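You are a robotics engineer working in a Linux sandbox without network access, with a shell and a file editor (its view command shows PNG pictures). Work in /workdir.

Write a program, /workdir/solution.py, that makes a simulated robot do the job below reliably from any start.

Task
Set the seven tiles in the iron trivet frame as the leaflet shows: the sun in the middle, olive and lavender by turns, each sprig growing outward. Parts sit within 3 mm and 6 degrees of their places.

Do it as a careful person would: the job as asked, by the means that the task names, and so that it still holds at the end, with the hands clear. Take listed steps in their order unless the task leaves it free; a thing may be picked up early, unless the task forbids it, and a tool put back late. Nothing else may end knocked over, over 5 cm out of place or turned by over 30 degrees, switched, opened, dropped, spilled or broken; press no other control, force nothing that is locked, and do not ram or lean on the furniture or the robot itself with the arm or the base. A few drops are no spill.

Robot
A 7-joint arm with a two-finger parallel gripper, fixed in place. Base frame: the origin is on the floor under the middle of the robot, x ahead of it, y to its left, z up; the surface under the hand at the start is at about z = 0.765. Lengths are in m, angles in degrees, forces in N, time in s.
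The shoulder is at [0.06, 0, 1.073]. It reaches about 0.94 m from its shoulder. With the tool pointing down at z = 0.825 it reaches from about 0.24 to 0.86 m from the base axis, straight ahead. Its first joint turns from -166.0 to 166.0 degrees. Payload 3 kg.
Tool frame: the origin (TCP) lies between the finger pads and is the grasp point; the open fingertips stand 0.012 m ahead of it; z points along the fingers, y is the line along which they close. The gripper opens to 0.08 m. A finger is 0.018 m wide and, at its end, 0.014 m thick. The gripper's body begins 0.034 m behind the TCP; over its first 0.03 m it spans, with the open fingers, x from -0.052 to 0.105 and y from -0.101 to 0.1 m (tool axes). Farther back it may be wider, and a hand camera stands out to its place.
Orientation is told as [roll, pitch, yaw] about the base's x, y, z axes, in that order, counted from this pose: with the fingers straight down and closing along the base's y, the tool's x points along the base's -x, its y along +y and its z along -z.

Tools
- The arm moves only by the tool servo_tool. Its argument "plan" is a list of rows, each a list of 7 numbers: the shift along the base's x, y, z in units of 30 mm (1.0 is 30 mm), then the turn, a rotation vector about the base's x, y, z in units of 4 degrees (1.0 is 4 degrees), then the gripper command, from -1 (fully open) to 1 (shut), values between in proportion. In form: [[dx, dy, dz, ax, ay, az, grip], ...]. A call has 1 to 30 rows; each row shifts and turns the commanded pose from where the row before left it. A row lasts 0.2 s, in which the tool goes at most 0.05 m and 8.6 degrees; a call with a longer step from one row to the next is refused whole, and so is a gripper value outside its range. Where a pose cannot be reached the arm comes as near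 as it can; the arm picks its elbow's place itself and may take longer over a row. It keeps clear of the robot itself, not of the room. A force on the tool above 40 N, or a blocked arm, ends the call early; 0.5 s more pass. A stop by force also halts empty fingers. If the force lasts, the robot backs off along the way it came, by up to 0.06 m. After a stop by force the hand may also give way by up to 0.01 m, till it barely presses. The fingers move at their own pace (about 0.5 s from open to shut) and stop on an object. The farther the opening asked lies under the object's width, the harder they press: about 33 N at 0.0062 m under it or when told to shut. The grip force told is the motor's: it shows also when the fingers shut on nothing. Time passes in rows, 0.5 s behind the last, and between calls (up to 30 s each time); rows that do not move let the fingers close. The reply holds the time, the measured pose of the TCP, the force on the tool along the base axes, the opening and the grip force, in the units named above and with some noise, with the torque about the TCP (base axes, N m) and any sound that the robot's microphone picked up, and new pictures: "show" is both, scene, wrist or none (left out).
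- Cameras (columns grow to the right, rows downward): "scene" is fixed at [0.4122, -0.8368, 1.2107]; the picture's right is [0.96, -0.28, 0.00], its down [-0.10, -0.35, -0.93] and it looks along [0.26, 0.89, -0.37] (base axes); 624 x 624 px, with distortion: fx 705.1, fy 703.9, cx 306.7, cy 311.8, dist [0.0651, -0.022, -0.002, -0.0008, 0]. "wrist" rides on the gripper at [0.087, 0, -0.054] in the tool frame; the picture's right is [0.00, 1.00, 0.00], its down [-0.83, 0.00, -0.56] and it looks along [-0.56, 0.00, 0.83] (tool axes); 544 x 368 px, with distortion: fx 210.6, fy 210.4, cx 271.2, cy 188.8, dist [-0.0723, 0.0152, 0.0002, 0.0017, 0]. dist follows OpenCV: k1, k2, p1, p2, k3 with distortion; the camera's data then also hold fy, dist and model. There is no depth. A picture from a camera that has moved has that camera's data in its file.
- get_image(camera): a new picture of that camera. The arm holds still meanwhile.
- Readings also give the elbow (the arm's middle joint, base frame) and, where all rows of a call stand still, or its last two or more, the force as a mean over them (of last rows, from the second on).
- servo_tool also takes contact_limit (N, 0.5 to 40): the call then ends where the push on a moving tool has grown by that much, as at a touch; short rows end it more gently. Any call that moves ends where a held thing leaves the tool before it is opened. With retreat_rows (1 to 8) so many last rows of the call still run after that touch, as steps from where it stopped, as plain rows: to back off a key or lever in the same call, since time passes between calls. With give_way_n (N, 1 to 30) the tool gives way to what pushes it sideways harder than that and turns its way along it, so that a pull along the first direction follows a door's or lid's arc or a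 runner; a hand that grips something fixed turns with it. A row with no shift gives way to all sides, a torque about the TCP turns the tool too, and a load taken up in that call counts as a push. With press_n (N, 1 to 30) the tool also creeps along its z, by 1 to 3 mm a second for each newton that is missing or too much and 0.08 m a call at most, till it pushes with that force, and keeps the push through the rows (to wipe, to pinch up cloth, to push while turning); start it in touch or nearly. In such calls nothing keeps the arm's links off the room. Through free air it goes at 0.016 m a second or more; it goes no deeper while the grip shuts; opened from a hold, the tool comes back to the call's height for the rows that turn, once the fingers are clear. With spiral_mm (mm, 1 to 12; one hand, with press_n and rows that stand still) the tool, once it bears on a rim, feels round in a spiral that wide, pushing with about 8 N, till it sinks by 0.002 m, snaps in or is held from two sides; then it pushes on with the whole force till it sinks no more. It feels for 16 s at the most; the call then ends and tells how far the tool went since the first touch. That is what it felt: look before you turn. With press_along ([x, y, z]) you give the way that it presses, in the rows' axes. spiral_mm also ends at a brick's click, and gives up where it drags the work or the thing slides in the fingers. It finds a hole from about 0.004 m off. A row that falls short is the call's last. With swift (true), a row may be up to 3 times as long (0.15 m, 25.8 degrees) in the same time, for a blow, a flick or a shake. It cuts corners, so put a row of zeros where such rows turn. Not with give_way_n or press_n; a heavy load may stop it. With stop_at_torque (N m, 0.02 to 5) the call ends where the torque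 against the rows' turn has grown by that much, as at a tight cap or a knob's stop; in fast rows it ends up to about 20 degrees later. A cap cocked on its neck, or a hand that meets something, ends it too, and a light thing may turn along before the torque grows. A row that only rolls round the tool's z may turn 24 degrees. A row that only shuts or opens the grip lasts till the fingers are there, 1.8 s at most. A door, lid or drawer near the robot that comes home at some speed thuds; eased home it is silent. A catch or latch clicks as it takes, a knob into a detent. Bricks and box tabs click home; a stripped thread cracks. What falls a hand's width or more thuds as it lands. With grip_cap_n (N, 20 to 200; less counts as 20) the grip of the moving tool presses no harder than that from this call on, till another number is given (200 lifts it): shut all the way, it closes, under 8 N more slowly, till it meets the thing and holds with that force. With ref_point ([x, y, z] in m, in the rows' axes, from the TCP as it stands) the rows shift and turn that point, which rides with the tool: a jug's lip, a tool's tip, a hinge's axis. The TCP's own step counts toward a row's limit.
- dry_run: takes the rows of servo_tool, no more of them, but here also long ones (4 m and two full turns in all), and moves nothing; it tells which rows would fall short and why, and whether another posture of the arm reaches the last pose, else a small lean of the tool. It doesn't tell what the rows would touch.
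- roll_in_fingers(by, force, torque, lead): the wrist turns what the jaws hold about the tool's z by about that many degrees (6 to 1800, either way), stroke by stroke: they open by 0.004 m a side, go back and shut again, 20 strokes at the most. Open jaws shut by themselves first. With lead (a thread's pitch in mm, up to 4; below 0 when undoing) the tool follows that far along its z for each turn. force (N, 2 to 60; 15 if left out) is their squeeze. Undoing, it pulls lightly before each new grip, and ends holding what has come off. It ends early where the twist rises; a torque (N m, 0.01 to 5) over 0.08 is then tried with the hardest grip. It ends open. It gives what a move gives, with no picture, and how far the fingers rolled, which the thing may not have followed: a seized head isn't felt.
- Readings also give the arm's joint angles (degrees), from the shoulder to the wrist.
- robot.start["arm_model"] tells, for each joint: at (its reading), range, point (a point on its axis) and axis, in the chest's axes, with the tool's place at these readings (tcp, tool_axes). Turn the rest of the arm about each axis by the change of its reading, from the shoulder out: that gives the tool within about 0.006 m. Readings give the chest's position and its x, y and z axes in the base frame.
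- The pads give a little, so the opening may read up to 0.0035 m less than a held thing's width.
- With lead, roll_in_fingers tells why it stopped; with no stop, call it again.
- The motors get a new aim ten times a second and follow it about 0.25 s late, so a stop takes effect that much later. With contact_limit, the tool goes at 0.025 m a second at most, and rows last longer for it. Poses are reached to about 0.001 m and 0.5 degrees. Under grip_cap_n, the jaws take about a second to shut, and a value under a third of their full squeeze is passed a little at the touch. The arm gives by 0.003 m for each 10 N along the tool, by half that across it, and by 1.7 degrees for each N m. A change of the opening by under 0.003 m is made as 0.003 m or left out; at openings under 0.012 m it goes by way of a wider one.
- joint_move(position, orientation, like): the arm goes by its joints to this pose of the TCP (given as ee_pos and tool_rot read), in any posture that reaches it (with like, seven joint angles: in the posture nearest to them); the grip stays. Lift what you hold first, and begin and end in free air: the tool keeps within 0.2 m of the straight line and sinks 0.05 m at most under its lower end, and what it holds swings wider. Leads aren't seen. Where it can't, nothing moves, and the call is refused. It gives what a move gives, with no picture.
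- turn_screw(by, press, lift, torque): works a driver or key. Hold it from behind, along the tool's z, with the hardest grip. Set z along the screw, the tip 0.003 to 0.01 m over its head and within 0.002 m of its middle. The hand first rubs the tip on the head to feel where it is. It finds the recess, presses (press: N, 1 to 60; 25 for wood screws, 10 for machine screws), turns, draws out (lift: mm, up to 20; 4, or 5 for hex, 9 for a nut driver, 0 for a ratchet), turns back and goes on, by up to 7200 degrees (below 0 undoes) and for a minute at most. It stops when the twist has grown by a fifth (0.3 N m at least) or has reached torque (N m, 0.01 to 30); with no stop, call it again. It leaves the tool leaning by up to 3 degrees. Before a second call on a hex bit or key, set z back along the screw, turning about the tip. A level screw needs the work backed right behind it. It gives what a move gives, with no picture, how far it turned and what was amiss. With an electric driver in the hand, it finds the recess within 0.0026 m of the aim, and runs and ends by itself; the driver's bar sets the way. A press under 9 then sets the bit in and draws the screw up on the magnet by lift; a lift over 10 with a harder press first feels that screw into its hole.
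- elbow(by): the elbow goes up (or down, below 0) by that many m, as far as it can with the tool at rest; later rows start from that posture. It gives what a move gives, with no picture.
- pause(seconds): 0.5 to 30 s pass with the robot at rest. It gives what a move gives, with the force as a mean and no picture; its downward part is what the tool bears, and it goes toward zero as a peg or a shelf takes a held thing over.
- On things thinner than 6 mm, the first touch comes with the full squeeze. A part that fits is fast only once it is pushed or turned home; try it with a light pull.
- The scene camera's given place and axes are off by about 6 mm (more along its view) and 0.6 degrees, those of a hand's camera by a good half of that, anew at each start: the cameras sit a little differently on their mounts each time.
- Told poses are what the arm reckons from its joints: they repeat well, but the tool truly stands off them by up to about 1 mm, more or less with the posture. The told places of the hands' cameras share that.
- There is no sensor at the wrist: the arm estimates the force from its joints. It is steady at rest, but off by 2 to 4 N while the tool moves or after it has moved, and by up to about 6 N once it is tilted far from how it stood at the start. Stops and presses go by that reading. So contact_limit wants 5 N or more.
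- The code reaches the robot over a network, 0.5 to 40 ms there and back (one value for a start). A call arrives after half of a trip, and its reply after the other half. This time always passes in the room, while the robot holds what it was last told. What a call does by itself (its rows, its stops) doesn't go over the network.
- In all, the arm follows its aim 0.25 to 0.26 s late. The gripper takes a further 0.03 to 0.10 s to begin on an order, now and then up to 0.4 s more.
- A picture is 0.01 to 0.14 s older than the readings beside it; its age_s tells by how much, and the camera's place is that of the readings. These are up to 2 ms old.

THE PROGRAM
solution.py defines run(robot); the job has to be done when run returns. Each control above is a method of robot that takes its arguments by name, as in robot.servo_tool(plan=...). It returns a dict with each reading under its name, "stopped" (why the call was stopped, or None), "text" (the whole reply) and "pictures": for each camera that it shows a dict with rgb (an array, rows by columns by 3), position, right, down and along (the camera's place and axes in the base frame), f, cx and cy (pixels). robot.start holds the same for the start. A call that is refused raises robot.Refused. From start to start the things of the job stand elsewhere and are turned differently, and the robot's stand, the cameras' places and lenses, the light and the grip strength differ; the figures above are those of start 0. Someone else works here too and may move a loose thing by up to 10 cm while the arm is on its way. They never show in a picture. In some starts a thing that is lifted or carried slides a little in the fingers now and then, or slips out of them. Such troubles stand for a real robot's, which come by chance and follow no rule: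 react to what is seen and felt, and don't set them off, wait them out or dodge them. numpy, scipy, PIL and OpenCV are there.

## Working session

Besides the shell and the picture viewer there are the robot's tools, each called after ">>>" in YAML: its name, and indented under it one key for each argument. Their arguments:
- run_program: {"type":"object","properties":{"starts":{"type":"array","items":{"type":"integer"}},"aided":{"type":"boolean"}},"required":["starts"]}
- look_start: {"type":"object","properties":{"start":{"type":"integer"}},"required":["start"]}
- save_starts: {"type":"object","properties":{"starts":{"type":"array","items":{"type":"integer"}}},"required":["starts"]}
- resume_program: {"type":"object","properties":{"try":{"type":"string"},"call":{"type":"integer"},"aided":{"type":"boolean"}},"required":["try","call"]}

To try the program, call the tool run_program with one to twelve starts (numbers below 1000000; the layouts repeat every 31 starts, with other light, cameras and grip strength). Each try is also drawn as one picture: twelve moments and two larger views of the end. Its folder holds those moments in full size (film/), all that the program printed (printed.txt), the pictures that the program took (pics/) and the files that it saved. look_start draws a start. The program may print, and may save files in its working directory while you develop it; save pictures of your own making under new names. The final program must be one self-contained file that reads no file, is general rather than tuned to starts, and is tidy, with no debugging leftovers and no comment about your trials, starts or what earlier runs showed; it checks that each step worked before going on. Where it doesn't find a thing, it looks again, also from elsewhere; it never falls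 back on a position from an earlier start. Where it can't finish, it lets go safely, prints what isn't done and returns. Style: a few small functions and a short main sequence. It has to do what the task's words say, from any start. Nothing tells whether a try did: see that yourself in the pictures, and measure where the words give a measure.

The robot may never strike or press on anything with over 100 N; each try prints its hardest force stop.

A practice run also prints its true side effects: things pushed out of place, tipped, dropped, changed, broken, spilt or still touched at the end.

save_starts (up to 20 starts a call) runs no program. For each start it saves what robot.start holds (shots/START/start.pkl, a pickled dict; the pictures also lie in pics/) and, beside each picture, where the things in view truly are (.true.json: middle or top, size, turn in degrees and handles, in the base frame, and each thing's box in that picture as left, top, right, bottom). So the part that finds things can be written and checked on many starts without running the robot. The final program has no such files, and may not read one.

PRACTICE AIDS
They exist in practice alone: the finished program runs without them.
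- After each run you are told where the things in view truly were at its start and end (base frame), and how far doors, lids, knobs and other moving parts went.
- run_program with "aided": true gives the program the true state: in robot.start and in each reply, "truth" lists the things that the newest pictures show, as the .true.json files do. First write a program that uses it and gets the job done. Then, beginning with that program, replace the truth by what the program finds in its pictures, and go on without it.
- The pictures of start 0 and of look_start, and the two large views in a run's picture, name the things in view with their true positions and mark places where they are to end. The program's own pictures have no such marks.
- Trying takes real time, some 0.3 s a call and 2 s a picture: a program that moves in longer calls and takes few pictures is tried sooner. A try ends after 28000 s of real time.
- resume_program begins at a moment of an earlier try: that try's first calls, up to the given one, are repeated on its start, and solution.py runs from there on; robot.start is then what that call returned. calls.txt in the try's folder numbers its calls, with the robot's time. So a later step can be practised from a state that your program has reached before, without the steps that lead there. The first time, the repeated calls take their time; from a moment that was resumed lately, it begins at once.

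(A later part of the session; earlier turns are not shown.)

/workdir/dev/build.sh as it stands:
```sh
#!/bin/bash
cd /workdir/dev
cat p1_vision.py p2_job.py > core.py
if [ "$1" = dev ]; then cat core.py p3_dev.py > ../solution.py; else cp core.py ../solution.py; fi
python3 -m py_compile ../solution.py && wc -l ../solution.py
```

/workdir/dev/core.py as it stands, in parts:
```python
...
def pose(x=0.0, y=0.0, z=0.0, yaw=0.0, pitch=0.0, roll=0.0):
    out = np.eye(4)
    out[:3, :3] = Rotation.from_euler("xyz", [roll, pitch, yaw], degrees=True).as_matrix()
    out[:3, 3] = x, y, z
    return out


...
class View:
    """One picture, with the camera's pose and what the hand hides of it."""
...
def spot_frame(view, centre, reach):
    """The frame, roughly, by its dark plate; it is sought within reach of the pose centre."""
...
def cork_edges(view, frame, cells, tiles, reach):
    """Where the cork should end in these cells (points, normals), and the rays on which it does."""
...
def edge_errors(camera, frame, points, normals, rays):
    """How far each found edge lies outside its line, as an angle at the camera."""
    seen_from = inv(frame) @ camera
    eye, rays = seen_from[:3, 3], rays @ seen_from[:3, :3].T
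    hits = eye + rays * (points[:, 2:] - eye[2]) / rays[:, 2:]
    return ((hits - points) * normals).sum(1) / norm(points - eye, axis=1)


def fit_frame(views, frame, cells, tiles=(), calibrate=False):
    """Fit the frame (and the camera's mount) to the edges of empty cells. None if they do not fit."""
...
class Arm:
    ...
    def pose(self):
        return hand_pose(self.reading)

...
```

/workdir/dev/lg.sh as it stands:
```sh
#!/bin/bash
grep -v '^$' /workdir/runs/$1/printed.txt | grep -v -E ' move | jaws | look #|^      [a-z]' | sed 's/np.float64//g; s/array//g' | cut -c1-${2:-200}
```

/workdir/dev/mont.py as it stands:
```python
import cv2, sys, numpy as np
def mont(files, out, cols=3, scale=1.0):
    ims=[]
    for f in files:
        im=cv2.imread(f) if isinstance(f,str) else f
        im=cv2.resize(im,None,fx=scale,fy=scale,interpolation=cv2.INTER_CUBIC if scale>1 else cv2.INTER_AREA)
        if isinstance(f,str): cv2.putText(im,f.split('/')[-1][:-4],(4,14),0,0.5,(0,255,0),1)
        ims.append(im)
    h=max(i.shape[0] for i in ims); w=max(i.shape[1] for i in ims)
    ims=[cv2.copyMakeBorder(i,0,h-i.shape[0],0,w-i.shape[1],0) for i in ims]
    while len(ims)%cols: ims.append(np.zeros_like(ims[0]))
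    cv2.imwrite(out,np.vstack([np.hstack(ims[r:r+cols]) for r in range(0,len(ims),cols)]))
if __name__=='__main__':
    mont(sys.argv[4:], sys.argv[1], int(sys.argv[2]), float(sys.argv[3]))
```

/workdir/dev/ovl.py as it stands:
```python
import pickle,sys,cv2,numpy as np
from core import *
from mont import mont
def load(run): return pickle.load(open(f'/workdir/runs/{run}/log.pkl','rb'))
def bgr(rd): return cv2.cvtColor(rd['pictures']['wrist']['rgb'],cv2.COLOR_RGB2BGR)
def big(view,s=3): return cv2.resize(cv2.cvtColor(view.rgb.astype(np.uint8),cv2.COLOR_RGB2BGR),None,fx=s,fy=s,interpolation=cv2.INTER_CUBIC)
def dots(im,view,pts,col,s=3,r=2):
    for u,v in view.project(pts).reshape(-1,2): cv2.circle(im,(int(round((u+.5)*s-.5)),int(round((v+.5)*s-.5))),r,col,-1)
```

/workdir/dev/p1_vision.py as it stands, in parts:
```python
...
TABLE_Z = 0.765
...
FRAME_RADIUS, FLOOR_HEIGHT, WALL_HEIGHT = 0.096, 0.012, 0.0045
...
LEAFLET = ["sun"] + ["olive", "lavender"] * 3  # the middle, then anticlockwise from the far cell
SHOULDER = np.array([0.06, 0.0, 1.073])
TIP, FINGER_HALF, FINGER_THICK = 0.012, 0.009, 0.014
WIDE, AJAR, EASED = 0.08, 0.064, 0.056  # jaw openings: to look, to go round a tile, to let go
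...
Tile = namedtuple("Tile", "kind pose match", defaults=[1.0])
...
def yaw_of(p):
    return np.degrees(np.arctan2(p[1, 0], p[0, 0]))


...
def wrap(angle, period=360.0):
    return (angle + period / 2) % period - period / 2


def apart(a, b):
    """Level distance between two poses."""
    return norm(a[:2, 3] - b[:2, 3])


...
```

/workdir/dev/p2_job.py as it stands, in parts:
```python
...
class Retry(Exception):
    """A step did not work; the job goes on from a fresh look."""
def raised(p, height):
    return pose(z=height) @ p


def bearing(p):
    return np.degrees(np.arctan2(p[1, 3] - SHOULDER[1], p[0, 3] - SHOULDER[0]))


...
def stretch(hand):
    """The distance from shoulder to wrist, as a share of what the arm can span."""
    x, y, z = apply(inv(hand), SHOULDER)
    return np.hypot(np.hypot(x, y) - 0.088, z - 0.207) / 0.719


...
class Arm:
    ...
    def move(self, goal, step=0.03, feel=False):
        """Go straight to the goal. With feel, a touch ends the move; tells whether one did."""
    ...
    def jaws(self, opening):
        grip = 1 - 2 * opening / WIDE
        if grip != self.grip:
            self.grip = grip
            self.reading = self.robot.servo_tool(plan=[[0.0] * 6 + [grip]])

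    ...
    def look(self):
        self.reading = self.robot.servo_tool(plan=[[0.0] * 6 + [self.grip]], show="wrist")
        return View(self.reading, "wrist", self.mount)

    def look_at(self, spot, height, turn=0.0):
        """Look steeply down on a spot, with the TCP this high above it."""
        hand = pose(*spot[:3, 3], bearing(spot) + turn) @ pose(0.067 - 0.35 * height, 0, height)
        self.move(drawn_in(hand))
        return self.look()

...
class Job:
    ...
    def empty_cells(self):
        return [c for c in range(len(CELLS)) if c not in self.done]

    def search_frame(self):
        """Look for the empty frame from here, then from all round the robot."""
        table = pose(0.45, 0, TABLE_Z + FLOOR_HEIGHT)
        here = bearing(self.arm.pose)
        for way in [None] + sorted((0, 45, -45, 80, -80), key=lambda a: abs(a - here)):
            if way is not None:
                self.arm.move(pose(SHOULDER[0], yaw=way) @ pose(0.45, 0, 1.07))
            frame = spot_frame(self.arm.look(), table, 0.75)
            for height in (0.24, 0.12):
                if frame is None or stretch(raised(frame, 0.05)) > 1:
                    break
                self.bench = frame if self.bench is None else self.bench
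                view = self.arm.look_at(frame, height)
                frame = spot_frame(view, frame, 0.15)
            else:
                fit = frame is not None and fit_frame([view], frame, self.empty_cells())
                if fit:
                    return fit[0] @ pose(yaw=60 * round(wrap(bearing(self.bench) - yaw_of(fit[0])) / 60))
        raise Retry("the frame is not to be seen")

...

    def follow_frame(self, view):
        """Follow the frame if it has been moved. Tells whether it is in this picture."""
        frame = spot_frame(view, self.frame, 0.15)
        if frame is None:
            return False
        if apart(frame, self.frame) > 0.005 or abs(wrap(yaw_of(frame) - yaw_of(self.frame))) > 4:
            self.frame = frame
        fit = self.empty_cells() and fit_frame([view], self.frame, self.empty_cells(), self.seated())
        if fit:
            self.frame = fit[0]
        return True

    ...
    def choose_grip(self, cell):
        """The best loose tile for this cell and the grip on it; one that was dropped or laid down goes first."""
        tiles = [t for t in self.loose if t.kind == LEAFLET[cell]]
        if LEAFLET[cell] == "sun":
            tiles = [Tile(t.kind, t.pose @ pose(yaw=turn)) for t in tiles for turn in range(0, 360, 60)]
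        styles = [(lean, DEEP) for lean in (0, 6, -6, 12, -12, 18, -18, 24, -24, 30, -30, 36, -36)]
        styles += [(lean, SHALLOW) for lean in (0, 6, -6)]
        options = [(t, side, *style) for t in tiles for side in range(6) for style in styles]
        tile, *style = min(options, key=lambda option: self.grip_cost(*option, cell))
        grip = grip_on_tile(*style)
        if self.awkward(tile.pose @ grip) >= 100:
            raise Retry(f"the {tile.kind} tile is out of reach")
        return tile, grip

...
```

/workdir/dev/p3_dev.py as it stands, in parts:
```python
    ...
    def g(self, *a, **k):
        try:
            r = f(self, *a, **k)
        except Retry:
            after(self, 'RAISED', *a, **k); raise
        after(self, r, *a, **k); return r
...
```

>>> run_program:
  starts: [10,20,16,29,8,30]
  aided: true

```text
start 10: the program ran to its end; ended at 381 s after 213 calls; force stops 0; side effects: none; picture: runs/009_start10/film.png
truly, at the start (base frame, m): iron trivet frame middle [0.468, 0.48, 0.773], turned -46.0 degrees; sun tile middle [0.598, 0.372, 0.781], turned -36.0 degrees; olive tile middle [0.314, 0.582, 0.781], turned -158.0 degrees; lavender tile middle [0.584, 0.285, 0.781], turned -116.0 degrees; olive tile middle [0.687, 0.38, 0.781], turned 69.0 degrees; lavender tile middle [0.351, 0.701, 0.781], turned 118.0 degrees; olive tile middle [0.701, 0.466, 0.781], turned -21.0 degrees; lavender tile middle [0.461, 0.729, 0.781], turned -146.0 degrees
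truly, at the end (base frame, m): iron trivet frame middle [0.468, 0.48, 0.773], turned -46.0 degrees; sun tile middle [0.598, 0.372, 0.781], turned -36.0 degrees; olive tile middle [0.314, 0.582, 0.781], turned -158.0 degrees; lavender tile middle [0.584, 0.285, 0.781], turned -116.0 degrees; olive tile middle [0.687, 0.38, 0.781], turned 69.0 degrees; lavender tile middle [0.351, 0.701, 0.781], turned 118.0 degrees; olive tile middle [0.701, 0.466, 0.781], turned -21.0 degrees; lavender tile middle [0.461, 0.729, 0.781], turned -146.0 degrees; painted tile tray middle [0.643, 0.376, 0.771], turned -46.0 degrees; painted tile tray middle [0.381, 0.673, 0.771], turned -41.0 degrees; trivet leaflet middle [0.71, 0.785, 0.898], turned -47.0 degrees
1.4, 0.2]  
   377.3 look #103
   379.1 move [481.4 494.7 897. ] wt 0 err [-0.2  0.1  0.1]  False gap 0.08 [0.8, -1.6, 0.0]  
   379.9 look #104
PREP RAISED False [0. 0. 0. 0. 0. 0.]
setback: the frame is not to be seen
   379.9 jaws 0.08 0.08 0.0
   380.9 move [481.2 494.7 897.3] wt 0 err [ 0.   0.  -0.1]  False gap 0.08 [0.8, -1.5, 0.1]  
   380.9 jaws 0.08 0.08 0.1
not done: tile 1 (sun), tile 2 (olive), tile 3 (lavender), tile 4 (olive), tile 5 (lavender), tile 6 (olive), tile 7 (lavender)

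start 20: the program ran to its end; ended at 465 s after 253 calls; force stops 0; side effects: none; picture: runs/009_start20/film.png
truly, at the start (base frame, m): iron trivet frame middle [0.551, 0.418, 0.773], turned -48.0 degrees; sun tile middle [0.669, 0.301, 0.781], turned -36.0 degrees; olive tile middle [0.375, 0.503, 0.781], turned -38.0 degrees; lavender tile middle [0.655, 0.214, 0.781], turned -116.0 degrees; olive tile middle [0.758, 0.309, 0.781], turned 69.0 degrees; lavender tile middle [0.438, 0.607, 0.781], turned 155.0 degrees; olive tile middle [0.772, 0.395, 0.781], turned -21.0 degrees; lavender tile middle [0.526, 0.637, 0.781], turned -151.0 degrees
truly, at the end (base frame, m): iron trivet frame middle [0.551, 0.418, 0.773], turned -48.0 degrees; sun tile middle [0.669, 0.301, 0.781], turned -36.0 degrees; olive tile middle [0.375, 0.503, 0.781], turned -38.0 degrees; lavender tile middle [0.655, 0.214, 0.781], turned -116.0 degrees; olive tile middle [0.758, 0.309, 0.781], turned 69.0 degrees; lavender tile middle [0.438, 0.607, 0.781], turned 155.0 degrees; olive tile middle [0.772, 0.395, 0.781], turned -21.0 degrees; lavender tile middle [0.526, 0.637, 0.781], turned -151.0 degrees; painted tile tray middle [0.713, 0.305, 0.771], turned -46.0 degrees; painted tile tray middle [0.442, 0.588, 0.771], turned -46.0 degrees; trivet leaflet middle [0.789, 0.672, 0.898], turned -41.0 degrees
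-1.2]  
   461.6 look #123
   463.4 move [565.9 432.  897. ] wt 0 err [-0.1  0.  -0.2]  False gap 0.0802 [0.1, -0.2, -1.3]  
   464.1 look #124
PREP RAISED False [0. 0. 0. 0. 0. 0.]
setback: the frame is not to be seen
   464.1 jaws 0.08 0.0802 0.0
   465.1 move [565.8 431.9 897. ] wt 0 err [0. 0. 0.]  False gap 0.0802 [0.2, -0.3, -1.0]  
   465.1 jaws 0.08 0.0802 0.1
not done: tile 1 (sun), tile 2 (olive), tile 3 (lavender), tile 4 (olive), tile 5 (lavender), tile 6 (olive), tile 7 (lavender)

start 16: the program ran to its end; ended at 333 s after 209 calls; force stops 0; side effects: none; picture: runs/009_start16/film.png
truly, at the start (base frame, m): iron trivet frame middle [0.479, -0.397, 0.773], turned -136.0 degrees; sun tile middle [0.371, -0.527, 0.781], turned -126.0 degrees; olive tile middle [0.612, -0.248, 0.781], turned 47.0 degrees; lavender tile middle [0.285, -0.514, 0.781], turned 154.0 degrees; olive tile middle [0.379, -0.617, 0.781], turned -21.0 degrees; lavender tile middle [0.7, -0.269, 0.781], turned -174.0 degrees; olive tile middle [0.466, -0.631, 0.781], turned -111.0 degrees; lavender tile middle [0.77, -0.357, 0.781], turned -34.0 degrees
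truly, at the end (base frame, m): iron trivet frame middle [0.479, -0.397, 0.773], turned -136.0 degrees; sun tile middle [0.48, -0.398, 0.785], turned -76.0 degrees; olive tile middle [0.495, -0.345, 0.785], turned -17.0 degrees; lavender tile middle [0.532, -0.384, 0.785], turned -76.0 degrees; olive tile middle [0.427, -0.41, 0.785], turned 103.0 degrees; lavender tile middle [0.442, -0.358, 0.785], turned 44.0 degrees; olive tile middle [0.517, -0.436, 0.785], turned -136.0 degrees; lavender tile middle [0.465, -0.449, 0.785], turned 164.0 degrees; painted tile tray middle [0.375, -0.572, 0.771], turned -136.0 degrees; painted tile tray middle [0.682, -0.287, 0.771], turned -134.0 degrees; trivet leaflet middle [0.7, -0.668, 0.898], turned -133.0 degrees
ITS 3 True 0.99 [ 0.1 -0.2 -0.4 -0.3  0.1 -0.5] truth oli d=[ 0.5  2.1 -0.4] dyaw 0.0 tilt 0
SITS 4 True 0.96 [-0.3 -0.3 -0.  -0.2 -2.6 -0.1] truth lav d=[ 0.7  2.2 -0. ] dyaw -0.5 tilt 0
SITS 5 True 0.99 [-0.3 -0.1 -0.7  0.5  0.3 -0.3] truth oli d=[ 0.2  2.2 -0.7] dyaw 0.2 tilt 0
SITS 6 True 0.97 [-0.4  0.  -0.2  0.3  0.7  0. ] truth lav d=[-0.3  1.9 -0.2] dyaw -0.4 tilt 0
   333.4 move [ 511.5 -424.8  946.7] wt -0 err [0.2 0.6 0. ]  False gap 0.0801 [0.7, 0.4, -0.2]  
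all seven tiles are set

start 29: the program ran to its end; ended at 363 s after 204 calls; force stops 0; side effects: none; picture: runs/009_start29/film.png
truly, at the start (base frame, m): iron trivet frame middle [0.62, -0.092, 0.773], turned -91.0 degrees; sun tile middle [0.636, -0.26, 0.781], turned -81.0 degrees; olive tile middle [0.58, 0.104, 0.781], turned 104.0 degrees; lavender tile middle [0.564, -0.312, 0.781], turned -161.0 degrees; olive tile middle [0.704, -0.318, 0.781], turned 24.0 degrees; lavender tile middle [0.688, 0.158, 0.781], turned -117.0 degrees; olive tile middle [0.776, -0.266, 0.781], turned -66.0 degrees; lavender tile middle [0.788, 0.162, 0.781], turned 87.0 degrees
truly, at the end (base frame, m): iron trivet frame middle [0.62, -0.092, 0.773], turned -91.0 degrees; sun tile middle [0.636, -0.26, 0.781], turned -81.0 degrees; olive tile middle [0.58, 0.104, 0.781], turned 104.0 degrees; lavender tile middle [0.564, -0.312, 0.781], turned -161.0 degrees; olive tile middle [0.704, -0.318, 0.781], turned 24.0 degrees; lavender tile middle [0.688, 0.158, 0.781], turned -117.0 degrees; olive tile middle [0.776, -0.266, 0.781], turned -66.0 degrees; lavender tile middle [0.788, 0.162, 0.781], turned 87.0 degrees
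.6]  
   355.3 look #100
   360.6 move [ 138.1 -443.2 1070. ] wt 0 err [ 0.5 -0.1  1. ]  False gap 0.08 [0.5, 0.2, 2.8]  
   361.6 look #101
PREP RAISED False [0. 0. 0. 0. 0. 0.]
setback: the frame is not to be seen
   361.6 jaws 0.08 0.08 0.1
   363.1 move [ 138.9 -443.2 1070.9] wt -0 err [ 1.   0.1 -0.1]  False gap 0.08 [-1.5, 0.2, 2.8]  
   363.1 jaws 0.08 0.08 0.2
not done: tile 1 (sun), tile 2 (olive), tile 3 (lavender), tile 4 (olive), tile 5 (lavender), tile 6 (olive), tile 7 (lavender)

start 8: the program ran to its end; ended at 345 s after 215 calls; force stops 0; side effects: none; picture: runs/009_start8/film.png
truly, at the start (base frame, m): iron trivet frame middle [0.433, 0.515, 0.773], turned -46.0 degrees; sun tile middle [0.563, 0.407, 0.781], turned -36.0 degrees; olive tile middle [0.259, 0.616, 0.781], turned -34.0 degrees; lavender tile middle [0.549, 0.32, 0.781], turned -116.0 degrees; olive tile middle [0.652, 0.415, 0.781], turned 69.0 degrees; lavender tile middle [0.318, 0.712, 0.781], turned -86.0 degrees; olive tile middle [0.666, 0.502, 0.781], turned -21.0 degrees; lavender tile middle [0.42, 0.744, 0.781], turned -151.0 degrees; painted tile tray middle [0.336, 0.694, 0.771], turned -46.0 degrees
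truly, at the end (base frame, m): iron trivet frame middle [0.433, 0.515, 0.773], turned -46.0 degrees; sun tile middle [0.433, 0.515, 0.785], turned -46.0 degrees; olive tile middle [0.472, 0.553, 0.785], turned -46.0 degrees; lavender tile middle [0.419, 0.568, 0.785], turned 14.0 degrees; olive tile middle [0.38, 0.53, 0.785], turned 74.0 degrees; lavender tile middle [0.394, 0.477, 0.785], turned 133.0 degrees; olive tile middle [0.445, 0.461, 0.785], turned -166.0 degrees; lavender tile middle [0.486, 0.5, 0.785], turned -106.0 degrees; painted tile tray middle [0.336, 0.694, 0.771], turned -46.0 degrees; painted tile tray middle [0.607, 0.411, 0.771], turned -46.0 degrees; trivet leaflet middle [0.723, 0.775, 0.898], turned -47.0 degrees
t 0
SITS 3 True 0.99 [ 0.1 -0.3 -0.4 -0.3  0.3 -0.1] truth oli d=[0.5 1.5 0.4] dyaw -0.6 tilt 0
SITS 4 True 0.96 [-0.7  0.3 -0.1 -0.1 -1.9 -0.3] truth lav d=[-0.   1.4  0.7] dyaw 0.2 tilt 0
SITS 5 True 0.99 [ 0.7 -0.2 -0.7  0.7  0.4  0.4] truth oli d=[0.5 1.  0.1] dyaw -0.1 tilt 0
SITS 6 True 0.96 [ 0.5  0.7 -0.2  0.4  0.6  0.3] truth lav d=[-0.2  0.8  0.6] dyaw -0.1 tilt 0
   345.0 move [458.  550.1 948. ] wt -0 err [-0.1 -0.1  0.3]  False gap 0.08 [-0.5, -0.4, -0.7]  
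all seven tiles are set

start 30: the program ran to its end; ended at 321 s after 210 calls; force stops 0; side effects: none; picture: runs/009_start30/film.png
truly, at the start (base frame, m): iron trivet frame middle [0.546, 0.411, 0.773], turned -45.0 degrees; sun tile middle [0.669, 0.301, 0.781], turned -36.0 degrees; olive tile middle [0.381, 0.512, 0.781], turned 5.0 degrees; lavender tile middle [0.655, 0.214, 0.781], turned -116.0 degrees; olive tile middle [0.758, 0.309, 0.781], turned 69.0 degrees; lavender tile middle [0.411, 0.625, 0.781], turned -160.0 degrees; olive tile middle [0.772, 0.395, 0.781], turned -21.0 degrees; lavender tile middle [0.517, 0.645, 0.781], turned -150.0 degrees; painted tile tray middle [0.434, 0.594, 0.771], turned -45.0 degrees; painted tile tray middle [0.713, 0.305, 0.771], turned -46.0 degrees
truly, at the end (base frame, m): iron trivet frame middle [0.546, 0.411, 0.773], turned -45.0 degrees; sun tile middle [0.546, 0.411, 0.785], turned 14.0 degrees; olive tile middle [0.585, 0.449, 0.785], turned -45.0 degrees; lavender tile middle [0.532, 0.464, 0.785], turned 14.0 degrees; olive tile middle [0.494, 0.425, 0.785], turned 75.0 degrees; lavender tile middle [0.508, 0.372, 0.785], turned 135.0 degrees; olive tile middle [0.559, 0.357, 0.785], turned -165.0 degrees; lavender tile middle [0.599, 0.397, 0.785], turned -105.0 degrees; painted tile tray middle [0.713, 0.305, 0.771], turned -46.0 degrees; painted tile tray middle [0.434, 0.594, 0.771], turned -45.0 degrees; trivet leaflet middle [0.763, 0.702, 0.898], turned -58.0 degrees
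aw 0.5 tilt 0
SITS 3 True 0.99 [-0.6  0.2 -0.6 -0.3  0.2 -0. ] truth oli d=[ 0.3 -0.7  0.8] dyaw 0.2 tilt 0
SITS 4 True 0.97 [-0.7  0.6 -0.1 -0.1 -2.4  0.1] truth lav d=[1.1 0.2 1.3] dyaw 0.3 tilt 0
SITS 5 True 0.99 [ 0.7  0.1 -0.7  0.5  0.2  0.6] truth oli d=[2.1 0.5 0.7] dyaw 0.9 tilt 0
SITS 6 True 0.98 [ 0.6  0.8 -0.2  0.1  0.5  0.3] truth lav d=[0.9 0.5 1.2] dyaw 0.6 tilt 0
   321.2 move [579.2 437.9 948.2] wt 0 err [ 0.2 -0.1  0. ]  False gap 0.08 [0.0, 1.2, 0.4]  
all seven tiles are set
```

```bash
cd /workdir/dev; for s in 10 20 29; do grep -v '^$' ../runs/009_start$s/printed.txt | head -24 | cut -c1-110; echo; done; cat > t12.py <<'E'
from ovl import *
ims=[]
for s in (10,20,29):
    L=load(f'009_start{s}')
    ims+=[bgr(rd) for rd in L[:4]]
mont(ims,'/workdir/pics/a.png',4,0.7)
E
python3 t12.py
```

```text
     0.7 look #0
     2.4 move [ 510.    0. 1070.] wt 0 err [0.1 0.  0.2]  False gap 0.08 [0.0, -1.9, -1.0]  
     3.2 look #1
     6.9 move [ 378.2 -318.2 1070. ] wt 0 err [-0.4 -0.4 -0.2]  False gap 0.08 [0.1, 0.6, -0.3]  
     7.6 look #2
    13.4 move [ 378.2  318.2 1070. ] wt 0 err [-0.5  0.5 -0.1]  False gap 0.08 [0.2, -1.2, 0.3]  
    14.1 look #3
    16.7 move [ 453.  463. 1017.] wt 0 err [-0.3 -0.4  0. ]  False gap 0.08 [0.0, -2.4, -0.6]  
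    17.4 look #4
    19.2 move [482.2 494.5 897. ] wt 0 err [-0.2 -0.6 -0.2]  False gap 0.08 [-0.2, -1.2, 0.1]  
    20.0 look #5
    29.2 move [ 138.1 -443.2 1070. ] wt 0 err [ 0.9 -1.9  0.4]  False gap 0.08 [0.3, -0.8, -0.8]  
    29.9 look #6
    36.7 move [ 138.1  443.2 1070. ] wt 0 err [   0.7 -558.4    0.3]  RAISED gap 0.08 [0.1, -2.3, 0.2]  
PREP RAISED False [0. 0. 0. 0. 0. 0.]
setback: the hand did not arrive (None)
    36.7 jaws 0.08 0.08 0.1
    37.7 move [ 138.8 -115.2 1070.3] wt 35 err [0. 0. 0.]  False gap 0.08 [0.1, -2.2, 0.2]  
    37.7 jaws 0.08 0.08 0.1
    38.4 look #7
    41.9 move [ 378.2 -318.2 1070. ] wt 0 err [ 1.3 -0.7  0.6]  False gap 0.08 [-1.1, -0.2, 0.4]  
    42.6 look #8
    46.0 move [ 138.1 -443.2 1070. ] wt 0 err [-0.3 -0.  -0.1]  False gap 0.08 [0.8, -0.2, 1.1]  
    46.7 look #9

     0.7 look #0
     2.7 move [ 510.    0. 1070.] wt 0 err [-0.2  0.4  0.1]  False gap 0.0802 [-0.5, -0.3, -0.1]  
     3.4 look #1
     7.4 move [ 535.1  408.9 1017. ] wt 0 err [-0.   0.9 -0.4]  False gap 0.0802 [0.1, 0.1, 0.0]  
     8.1 look #2
     9.9 move [565.8 432.4 897. ] wt 0 err [-0.4 -0.4 -0.3]  False gap 0.0802 [0.5, 0.0, 0.8]  
    10.6 look #3
    16.8 move [ 378.2 -318.2 1070. ] wt 0 err [ 1.1 -0.4 -0.3]  False gap 0.0802 [-1.3, -0.9, 0.2]  
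    17.5 look #4
    23.2 move [ 378.2  318.2 1070. ] wt 0 err [ 1.3 -0.9 -0.3]  False gap 0.0802 [-0.3, -0.2, -1.3]  
    23.9 look #5
    26.6 move [ 535.  403. 1017.] wt 0 err [ 0.6 -0.8 -0.1]  False gap 0.0802 [-0.3, -0.6, 0.0]  
    27.3 look #6
    29.1 move [565.7 432.8 897. ] wt 0 err [-0.2  0.4  0.2]  False gap 0.0802 [-0.3, 0.7, -0.1]  
    29.8 look #7
    38.1 move [ 138.1 -443.2 1070. ] wt 0 err [-0.7 -0.9  0.4]  False gap 0.0802 [-0.7, 0.5, -0.1]  
    38.8 look #8
    44.0 move [ 138.1  443.2 1070. ] wt 0 err [  -1.  -560.2    0.4]  RAISED gap 0.0802 [0.1, -0.8, 0.6]  
PREP RAISED False [0. 0. 0. 0. 0. 0.]
setback: the hand did not arrive (None)
    44.0 jaws 0.08 0.0802 0.1
    44.9 move [ 137.1 -117.  1070.4] wt 35 err [0. 0. 0.]  False gap 0.0802 [0.2, -0.9, 0.6]  
    44.9 jaws 0.08 0.0802 0.0
    45.6 look #9

     0.7 look #0
     4.8 move [ 603.2  -87.3 1017. ] wt 0 err [ 0.8  0.4 -0.7]  False gap 0.08 [-1.2, 0.8, 1.7]  
     5.5 look #1
     7.3 move [644.7 -94.  897. ] wt 0 err [-0.4 -0.8  0.3]  False gap 0.08 [-2.7, 0.2, 1.1]  
     8.1 look #2
    11.5 move [ 378.2 -318.2 1070. ] wt 0 err [-0.1  0.3 -0.1]  False gap 0.08 [-0.7, 0.0, 2.2]  
    12.3 look #3
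    15.9 move [ 603.2  -87.3 1017. ] wt 0 err [0.4 0.7 0. ]  False gap 0.08 [-2.2, -0.2, 0.6]  
    16.7 look #4
    18.5 move [644.7 -94.  897. ] wt 0 err [-0.5 -0.   0.4]  False gap 0.08 [-0.2, 1.5, 1.9]  
    19.2 look #5
    24.5 move [ 138.1 -443.2 1070. ] wt 0 err [ 0.8 -1.   1.3]  False gap 0.08 [-1.8, 2.4, 1.1]  
    25.2 look #6
    30.6 move [ 510.    0. 1070.] wt 0 err [1.  0.2 0.4]  False gap 0.08 [-0.9, -0.8, 1.4]  
    31.3 look #7
    33.6 move [ 603.2  -87.3 1017. ] wt 0 err [-0.  -0.4  1.3]  False gap 0.08 [-0.3, -0.2, 2.0]  
    34.3 look #8
    36.1 move [644.7 -94.  897. ] wt 0 err [ 0.2 -0.  -0.2]  False gap 0.08 [-0.8, -0.2, 2.7]  
    36.9 look #9
    41.3 move [ 378.2  318.2 1070. ] wt 0 err [-0.2 -0.1  0.2]  False gap 0.08 [-2.7, -2.0, 2.6]  
    42.0 look #10
    45.4 move [ 138.1  443.2 1070. ] wt 0 err [ 0.2 -0.2  0. ]  False gap 0.08 [-0.7, -1.0, 2.9]  
    46.2 look #11
PREP RAISED False [0. 0. 0. 0. 0. 0.]
```

View /workdir/pics/a.png

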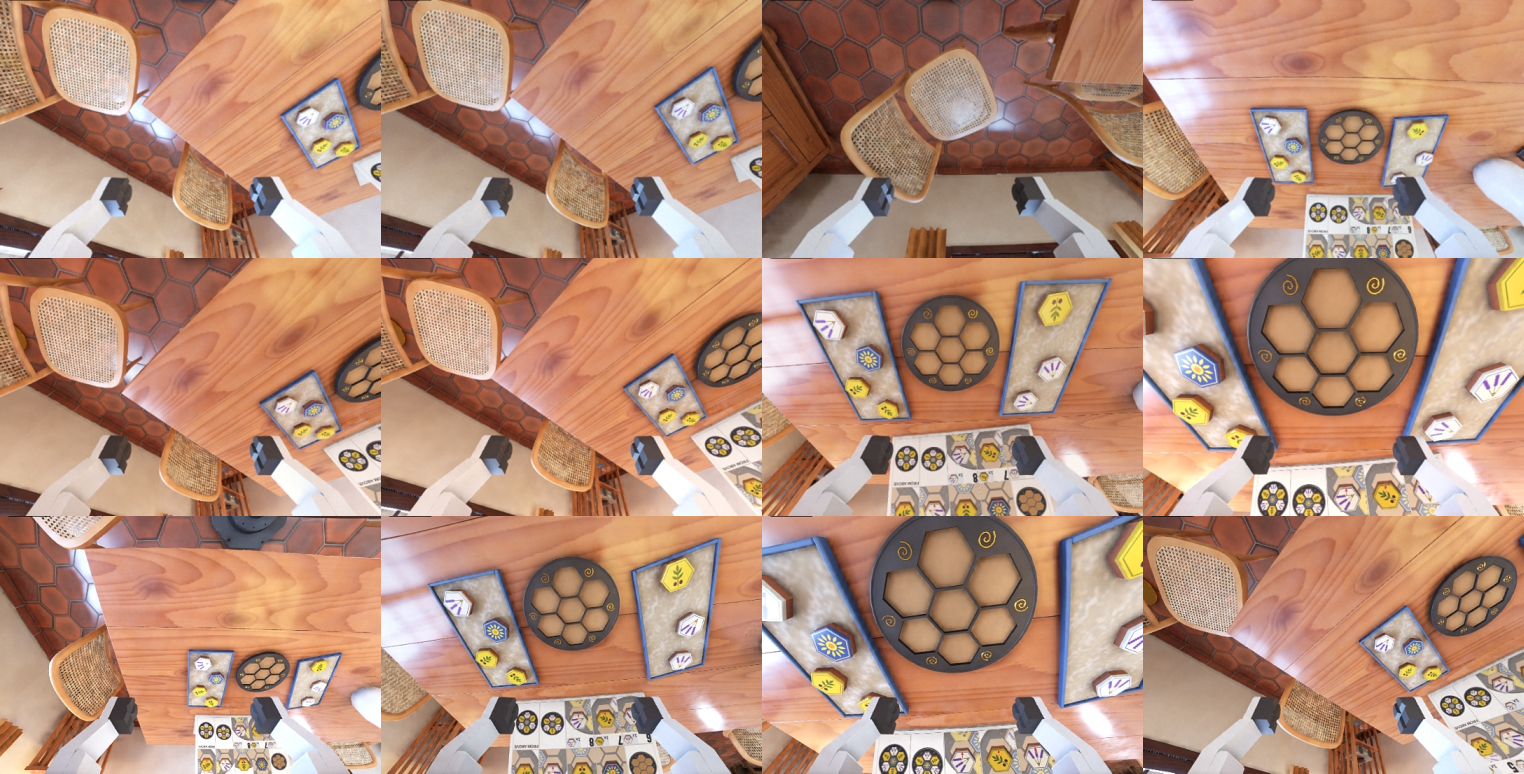

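```bash
cd /workdir/dev; cat > t13.py <<'E'
from ovl import *
import core
for s,i in ((10,5),(20,3),(29,2),(16,2),(8,2),(30,2)):
    rd=load(f'009_start{s}')[i]
    f=[t for t in rd['truth'] if 'frame' in t['name']][0]
    tr=pose(*f['centre'][:2],0.777,f['yaw']+90)
    v=View(rd,'wrist'); g=spot_frame(v,tr,0.15)
    p,n,r=cork_edges(v,g,range(7),(),0.004)
    out=[]
    for cal in (False,True):
        v=View(rd,'wrist'); fit=fit_frame([v],g,list(range(7)),calibrate=cal)
        if fit:
            e=edge_errors(v.told@fit[1],fit[0],*cork_edges(v,fit[0],range(7),(),0.002))
            out.append(((fit[0][:2,3]-tr[:2,3]).round(4),np.mean(abs(e)<0.0045).round(2),(fit[1][:3,3]*1e3).round(1)))
        else: out.append(None)
    print(s,rd['ee_pos'],(g[:2,3]-tr[:2,3]).round(4),out)
E
python3 t13.py | sed 's/np.float64//g; s/array//g'; for s in 16 8 30; do ./lg.sh 009_start$s 150 | grep -E 'PREP|setback|NOFIT|RAISED'; done
```

```text
10 [0.4821, 0.4938, 0.897] [-0.0029 -0.0028] [None, (([-0.0031, -0.0024]), (1.0), ([-0. , -1.4,  6.2]))]
20 [0.5655, 0.4319, 0.8969] [-0.0015 -0.0013] [None, (([-0.0012, -0.0004]), (1.0), ([-0.1, -1.3,  8.3]))]
29 [0.6452, -0.0943, 0.8974] [0.002 0.002] [None, (([0.0024, 0.0032]), (1.0), ([-0.1, -1.6,  4.8]))]
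16 [0.4975, -0.4144, 0.8965] [0.0014 0.0014] [(([ 0.0023, -0.0006]), (0.73), ([0., 0., 0.])), (([ 0.0027, -0.0011]), (1.0), ([ 0.1,  1. , -2.5]))]
8 [0.4475, 0.5352, 0.8971] [0. 0.] [(([-0.    ,  0.0015]), (1.0), ([0., 0., 0.])), (([-0.0006,  0.0019]), (1.0), ([-0.1, -0.1, -0. ]))]
30 [0.5648, 0.4288, 0.8976] [0. 0.] [None, (([-0.0003,  0.0002]), (1.0), ([-0. , -1.3,  2.3]))]
PREP None [ 479.7 -395.4  777.     0.     0.   -46.4] [ 0.7 -2.1 -4.4 -0.1 -0.  -0. ]
AIM 1 RAISED [ 479.7 -395.5  777.     0.     0.   -46.4]
setback: the tile slipped from the fingers
PREP None [432.7 515.7 777.8   0.    0.   43.7] [-0.8 -0.4 -1.  -0.1  0.2  0. ]
setback: the tile needs a shallower grip
PREP None [546.6 411.2 778.4   0.    0.   45.4] [-0.9 -0.7  1.4 -0.   0.3 -0.7]
```

```bash
cd /workdir/dev; python3 - <<'E'
s=open('p2_job.py').read()
def rep(a,b):
    global s
    assert s.count(a)==1,(s.count(a),a)
    s=s.replace(a,b)
def between(a,b,new):
    global s
    i=s.index(a); j=s.index(b,i) if b else len(s)
    s=s[:i]+new+s[j:]
between('    def search_frame(self):','    def follow_frame(','''    def close_in(self, frame):
        """Come down over a frame that was spotted from afar, and fit it. None if it is not there."""
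        for height in (0.24, 0.12):
            view = self.arm.look_at(frame, height)
            frame = spot_frame(view, frame, 0.15)
            if frame is None:
                return None
        return self.calibrate([view], frame)

    def calibrate(self, views, frame):
        """Fit the camera's mount together with the empty frame; gives the frame, or None."""
        fit = fit_frame(views, frame, self.empty_cells(), calibrate=True)
        if fit:
            self.arm.mount = self.arm.mount @ fit[1]
        return fit and fit[0]

    def search_frame(self):
        """Look for the empty frame from here, then ahead and to both sides."""
        for way in (None, 0, 45, -45):
            if way is not None:
                self.arm.move(pose(SHOULDER[0], yaw=way) @ pose(0.45, 0, 1.07))
            first = spot_frame(self.arm.look(), pose(0.45, 0, TABLE_Z + FLOOR_HEIGHT), 0.75)
            frame = self.close_in(first) if first is not None and stretch(raised(first, 0.05)) < 1 else None
            if frame is not None:
                frame = frame @ pose(yaw=60 * round(wrap(bearing(first) - yaw_of(frame)) / 60))
                self.bench = pose(*first[:3, 3], yaw_of(frame)) if self.bench is None else self.bench
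                return frame
        raise Retry("the frame is not to be seen")

    def prepare(self):
        """Find the frame, feel how high its floor is, and calibrate the camera on it."""
        arm = self.arm
        frame = self.search_frame()
        arm.move(raised(frame, TIP + 0.02))
        arm.jaws(0.0)
        arm.move(raised(frame, TIP + 0.007), 0.004, feel=True)
        touched = arm.move(raised(frame, TIP - 0.006), 0.001, feel=True)
        frame[2, 3] = self.bench[2, 3] = arm.pose[2, 3] - TIP
        arm.move(raised(frame, 0.05))
        arm.jaws(WIDE)
        views = [arm.look_at(frame, *place) for place in ((0.06, -60), (0.12, 0), (0.06, 50), (0.08, 120))]
        fitted = self.calibrate(views, frame) if touched else None
        if fitted is None or apart(fitted, frame) > 0.009:
            raise Retry("the frame did not stay in its place")
        self.frame = fitted

''')
rep('''        tiles = [t for t in self.loose if t.kind == LEAFLET[cell]]
        if LEAFLET[cell] == "sun":
            tiles = [Tile(t.kind, t.pose @ pose(yaw=turn)) for t in tiles for turn in range(0, 360, 60)]
''','''        tiles = [t for t in self.loose if t.kind == LEAFLET[cell]]
        if LEAFLET[cell] == "sun":
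            tiles = [Tile(t.kind, facing(t.pose, yaw_of(self.frame))) for t in tiles]
''')
rep("frame = frame @ pose(yaw=60 * round(wrap(bearing(first) - yaw_of(frame)) / 60))","frame = facing(frame, bearing(first))")
open('p2_job.py','w').write(s)
s=open('p1_vision.py').read()
rep('''def apart(a, b):''','''def facing(hexagon, yaw):
    """Of a hexagon's six like poses, the one nearest to this yaw."""
    return hexagon @ pose(yaw=60 * round(wrap(yaw - yaw_of(hexagon)) / 60))


def apart(a, b):''')
open('p1_vision.py','w').write(s)
E
./build.sh dev; ./lg.sh 009_start8 150 | grep -v -E 'SITS|FOLLOW|SURVEY' | tail -32;  ./lg.sh 009_start16 150 | grep -E 'GRIP|HOLD'
```

```text
864 ../solution.py
AIM 3 None [432.6 515.8 777.8   0.    0.   43.8]
HOLD [ -0.    0.5  -6.8   0.2  -0.6 150.1] 0.99 truth oli d=[-0.4  1.   0.5] dyaw -0.1 tilt 0
set tile 4 of 7 (olive)
GRIP 4 [318.5 713.6 788.8   0.6  -0.1   3.7] [   0.    0.    4.    0.    0. -150.]
MEAS 0.96 [318.7 712.9 790.1   0.    0.    3.9] truth lav d=[0.7 0.9 1.1] dyaw -0.1 tilt 0
MEAS 0.96 [318.9 712.9 790.    0.    0.    4. ] truth lav d=[0.9 0.9 1. ] dyaw -0.0 tilt 0
HOLD [  0.3   0.   -4.1  -0.3  -0.5 150. ] 0.96 truth lav d=[0.  0.2 0.9] dyaw 0.5 tilt 0
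AIM 4 None [432.8 515.7 777.8   0.    0.   43.8]
HOLD [  0.3   0.3  -3.5  -0.3  -0.5 150. ] 0.96 truth lav d=[-0.2  0.9  1. ] dyaw -0.0 tilt 1
set tile 5 of 7 (lavender)
GRIP 5 [668.8 502.6 786.5  -0.    0.2  68.5] [-1.1 -0.6  4.9  0.  -6.  30. ]
MEAS 0.99 [666.  502.2 789.5   0.    0.   68.9] truth oli d=[0.  0.2 0.5] dyaw -0.1 tilt 0
MEAS 0.99 [666.1 502.3 789.9   0.    0.   69. ] truth oli d=[0.1 0.3 0.9] dyaw -0.0 tilt 0
HOLD [ -1.    0.1  -6.6  -3.9   7.2 -30. ] 0.95 truth oli d=[0.  0.8 0. ] dyaw -0.1 tilt 2
AIM 5 None [432.8 516.1 777.8   0.    0.   43.8]
HOLD [ -1.3  -0.   -6.2  -3.9   7.4 -29.9] 0.92 truth oli d=[-0.5  1.3  0.8] dyaw -0.2 tilt 0
set tile 6 of 7 (olive)
GRIP 6 [419.8 743.  791.    1.6  -0.8 -61.9] [  2.2  -1.2   5.6   0.  -12.  150. ]
MEAS 0.96 [419.7 744.3 789.9   0.    0.  -61.5] truth lav d=[-0.3  0.3  0.9] dyaw -0.5 tilt 0
MEAS 0.86 [419.7 743.9 789.9   0.    0.  -61.6] truth lav d=[-0.3 -0.1  0.9] dyaw -0.6 tilt 0
HOLD [   1.6   -0.    -7.2   -7.   -11.  -149.2] 0.81 truth lav d=[ 0.   1.2 -0.5] dyaw 0.3 tilt 2
AIM 6 None [432.8 515.8 777.8   0.    0.   43.7]
setback: the tile needs a shallower grip
HOLD [   2.    -0.2   -7.5   -6.6  -10.8 -149.5] 0.83 truth lav d=[-0.2  1.8 -0.4] dyaw -0.1 tilt 2
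GRIP 6 [286.  373.  780.8   0.2   0.1 -11.6] [ 0.  0.  9.  0.  0. 90.]
MEAS 0.96 [285.7 373.3 781.3   0.    0.  -11.7] truth lav d=[-0.3  1.3  0.3] dyaw 0.3 tilt 0
MEAS 0.96 [285.7 373.3 781.1   0.    0.  -11.7] truth lav d=[-0.3  1.3  0.1] dyaw 0.3 tilt 0
HOLD [ -0.2   0.5  -8.6   0.3   0.2 -90. ] 0.96 truth lav d=[0.5 1.2 0.1] dyaw -0.1 tilt 1
AIM 6 None [432.8 515.7 777.8   0.    0.   43.5]
HOLD [ -0.2   0.3  -8.3   0.3   0.2 -90. ] 0.96 truth lav d=[0.3 1.3 0.1] dyaw 0.4 tilt 0
set tile 7 of 7 (lavender)
all seven tiles are set
GRIP 0 [ 370.6 -527.2  784.7   -0.4   -1.   -96.4] [ 0.  0.  4.  0.  0. 30.]
HOLD [  0.1   0.5  -4.4  -0.2   0.1 -30.3] 0.99 truth sun d=[ 0.   2.1 -0.5] dyaw -0.1 tilt 0
HOLD [ -0.1   0.3  -4.2  -0.2   0.1 -30.3] 0.99 truth sun d=[-0.2  1.3 -0.3] dyaw -0.5 tilt 0
GRIP 1 [ 466.  -632.8  784.2   -0.6   -0.8  -21.2] [  0.   0.   4.   0.   0. -30.]
GRIP 1 [ 497.8 -563.8  788.   -19.3    5.5  -33. ] [-1.1 -0.6  4.9  0.  -6.  30. ]
HOLD [  1.1   0.2  -5.1  -3.3   5.4 -30.4] 0.98 truth oli d=[ 0.1  1.8 -0. ] dyaw 0.2 tilt 1
HOLD [  1.2   0.   -5.1  -3.2   5.4 -30.4] 0.98 truth oli d=[ 0.5  1.5 -0.3] dyaw -0.4 tilt 0
GRIP 2 [ 285.7 -510.3  789.9   -0.3    1.  -116.5] [ 0.  0.  4.  0.  0. 30.]
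HOLD [  0.2   0.4  -4.5   0.5   0.5 -30. ] 0.97 truth lav d=[ 0.4  1.1 -0.2] dyaw 0.2 tilt 0
HOLD [  0.3   0.6  -4.3   0.5   0.5 -30. ] 0.97 truth lav d=[ 0.5  1.9 -0.3] dyaw -0.3 tilt 1
GRIP 3 [ 614.4 -246.1  786.9   -0.4   -0.1  137.2] [   0.    0.    4.    0.    0. -150.]
HOLD [ -1.3  -0.3  -4.   -0.2  -0.1 150. ] 0.99 truth oli d=[0.1 1.9 0.3] dyaw -0.3 tilt 0
HOLD [ -1.5   0.   -4.1  -0.2  -0.1 150. ] 0.99 truth oli d=[ 0.2  2.3 -0.5] dyaw -0.3 tilt 0
GRIP 4 [ 701.5 -267.5  787.8    0.5    0.   -84.1] [   0.    0.    4.    0.    0. -150.]
HOLD [ -0.6   0.5  -3.6  -0.4  -0.2 150. ] 0.96 truth lav d=[0.2 2.3 0.1] dyaw -0.4 tilt 0
HOLD [ -0.3   0.6  -3.8  -0.4  -0.2 150. ] 0.96 truth lav d=[-0.2  1.9  0.2] dyaw -0.4 tilt 1
GRIP 5 [ 378.5 -617.1  785.2   -0.5    0.4   68.6] [   0.    0.    4.    0.    0. -150.]
HOLD [  0.4   0.6  -4.    0.   -0.6 149.9] 0.99 truth oli d=[0.2 1.4 0.3] dyaw 0.2 tilt 0
HOLD [  0.4   0.1  -3.6  -0.   -0.5 150. ] 0.99 truth oli d=[ 0.6  1.7 -0.3] dyaw -0.2 tilt 0
GRIP 6 [ 772.3 -356.1  787.4   -0.9    1.2   55.2] [ 0.   1.3  9.9  0.   6.  90. ]
HOLD [ -0.6   0.5  -9.8   6.6  -0.  -90.1] 0.97 truth lav d=[ 0.5  2.3 -0.2] dyaw 0.1 tilt 0
HOLD [ -0.7   0.4  -9.7   6.6  -0.  -90. ] 0.97 truth lav d=[ 0.1  2.1 -0.4] dyaw -0.4 tilt 0
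```

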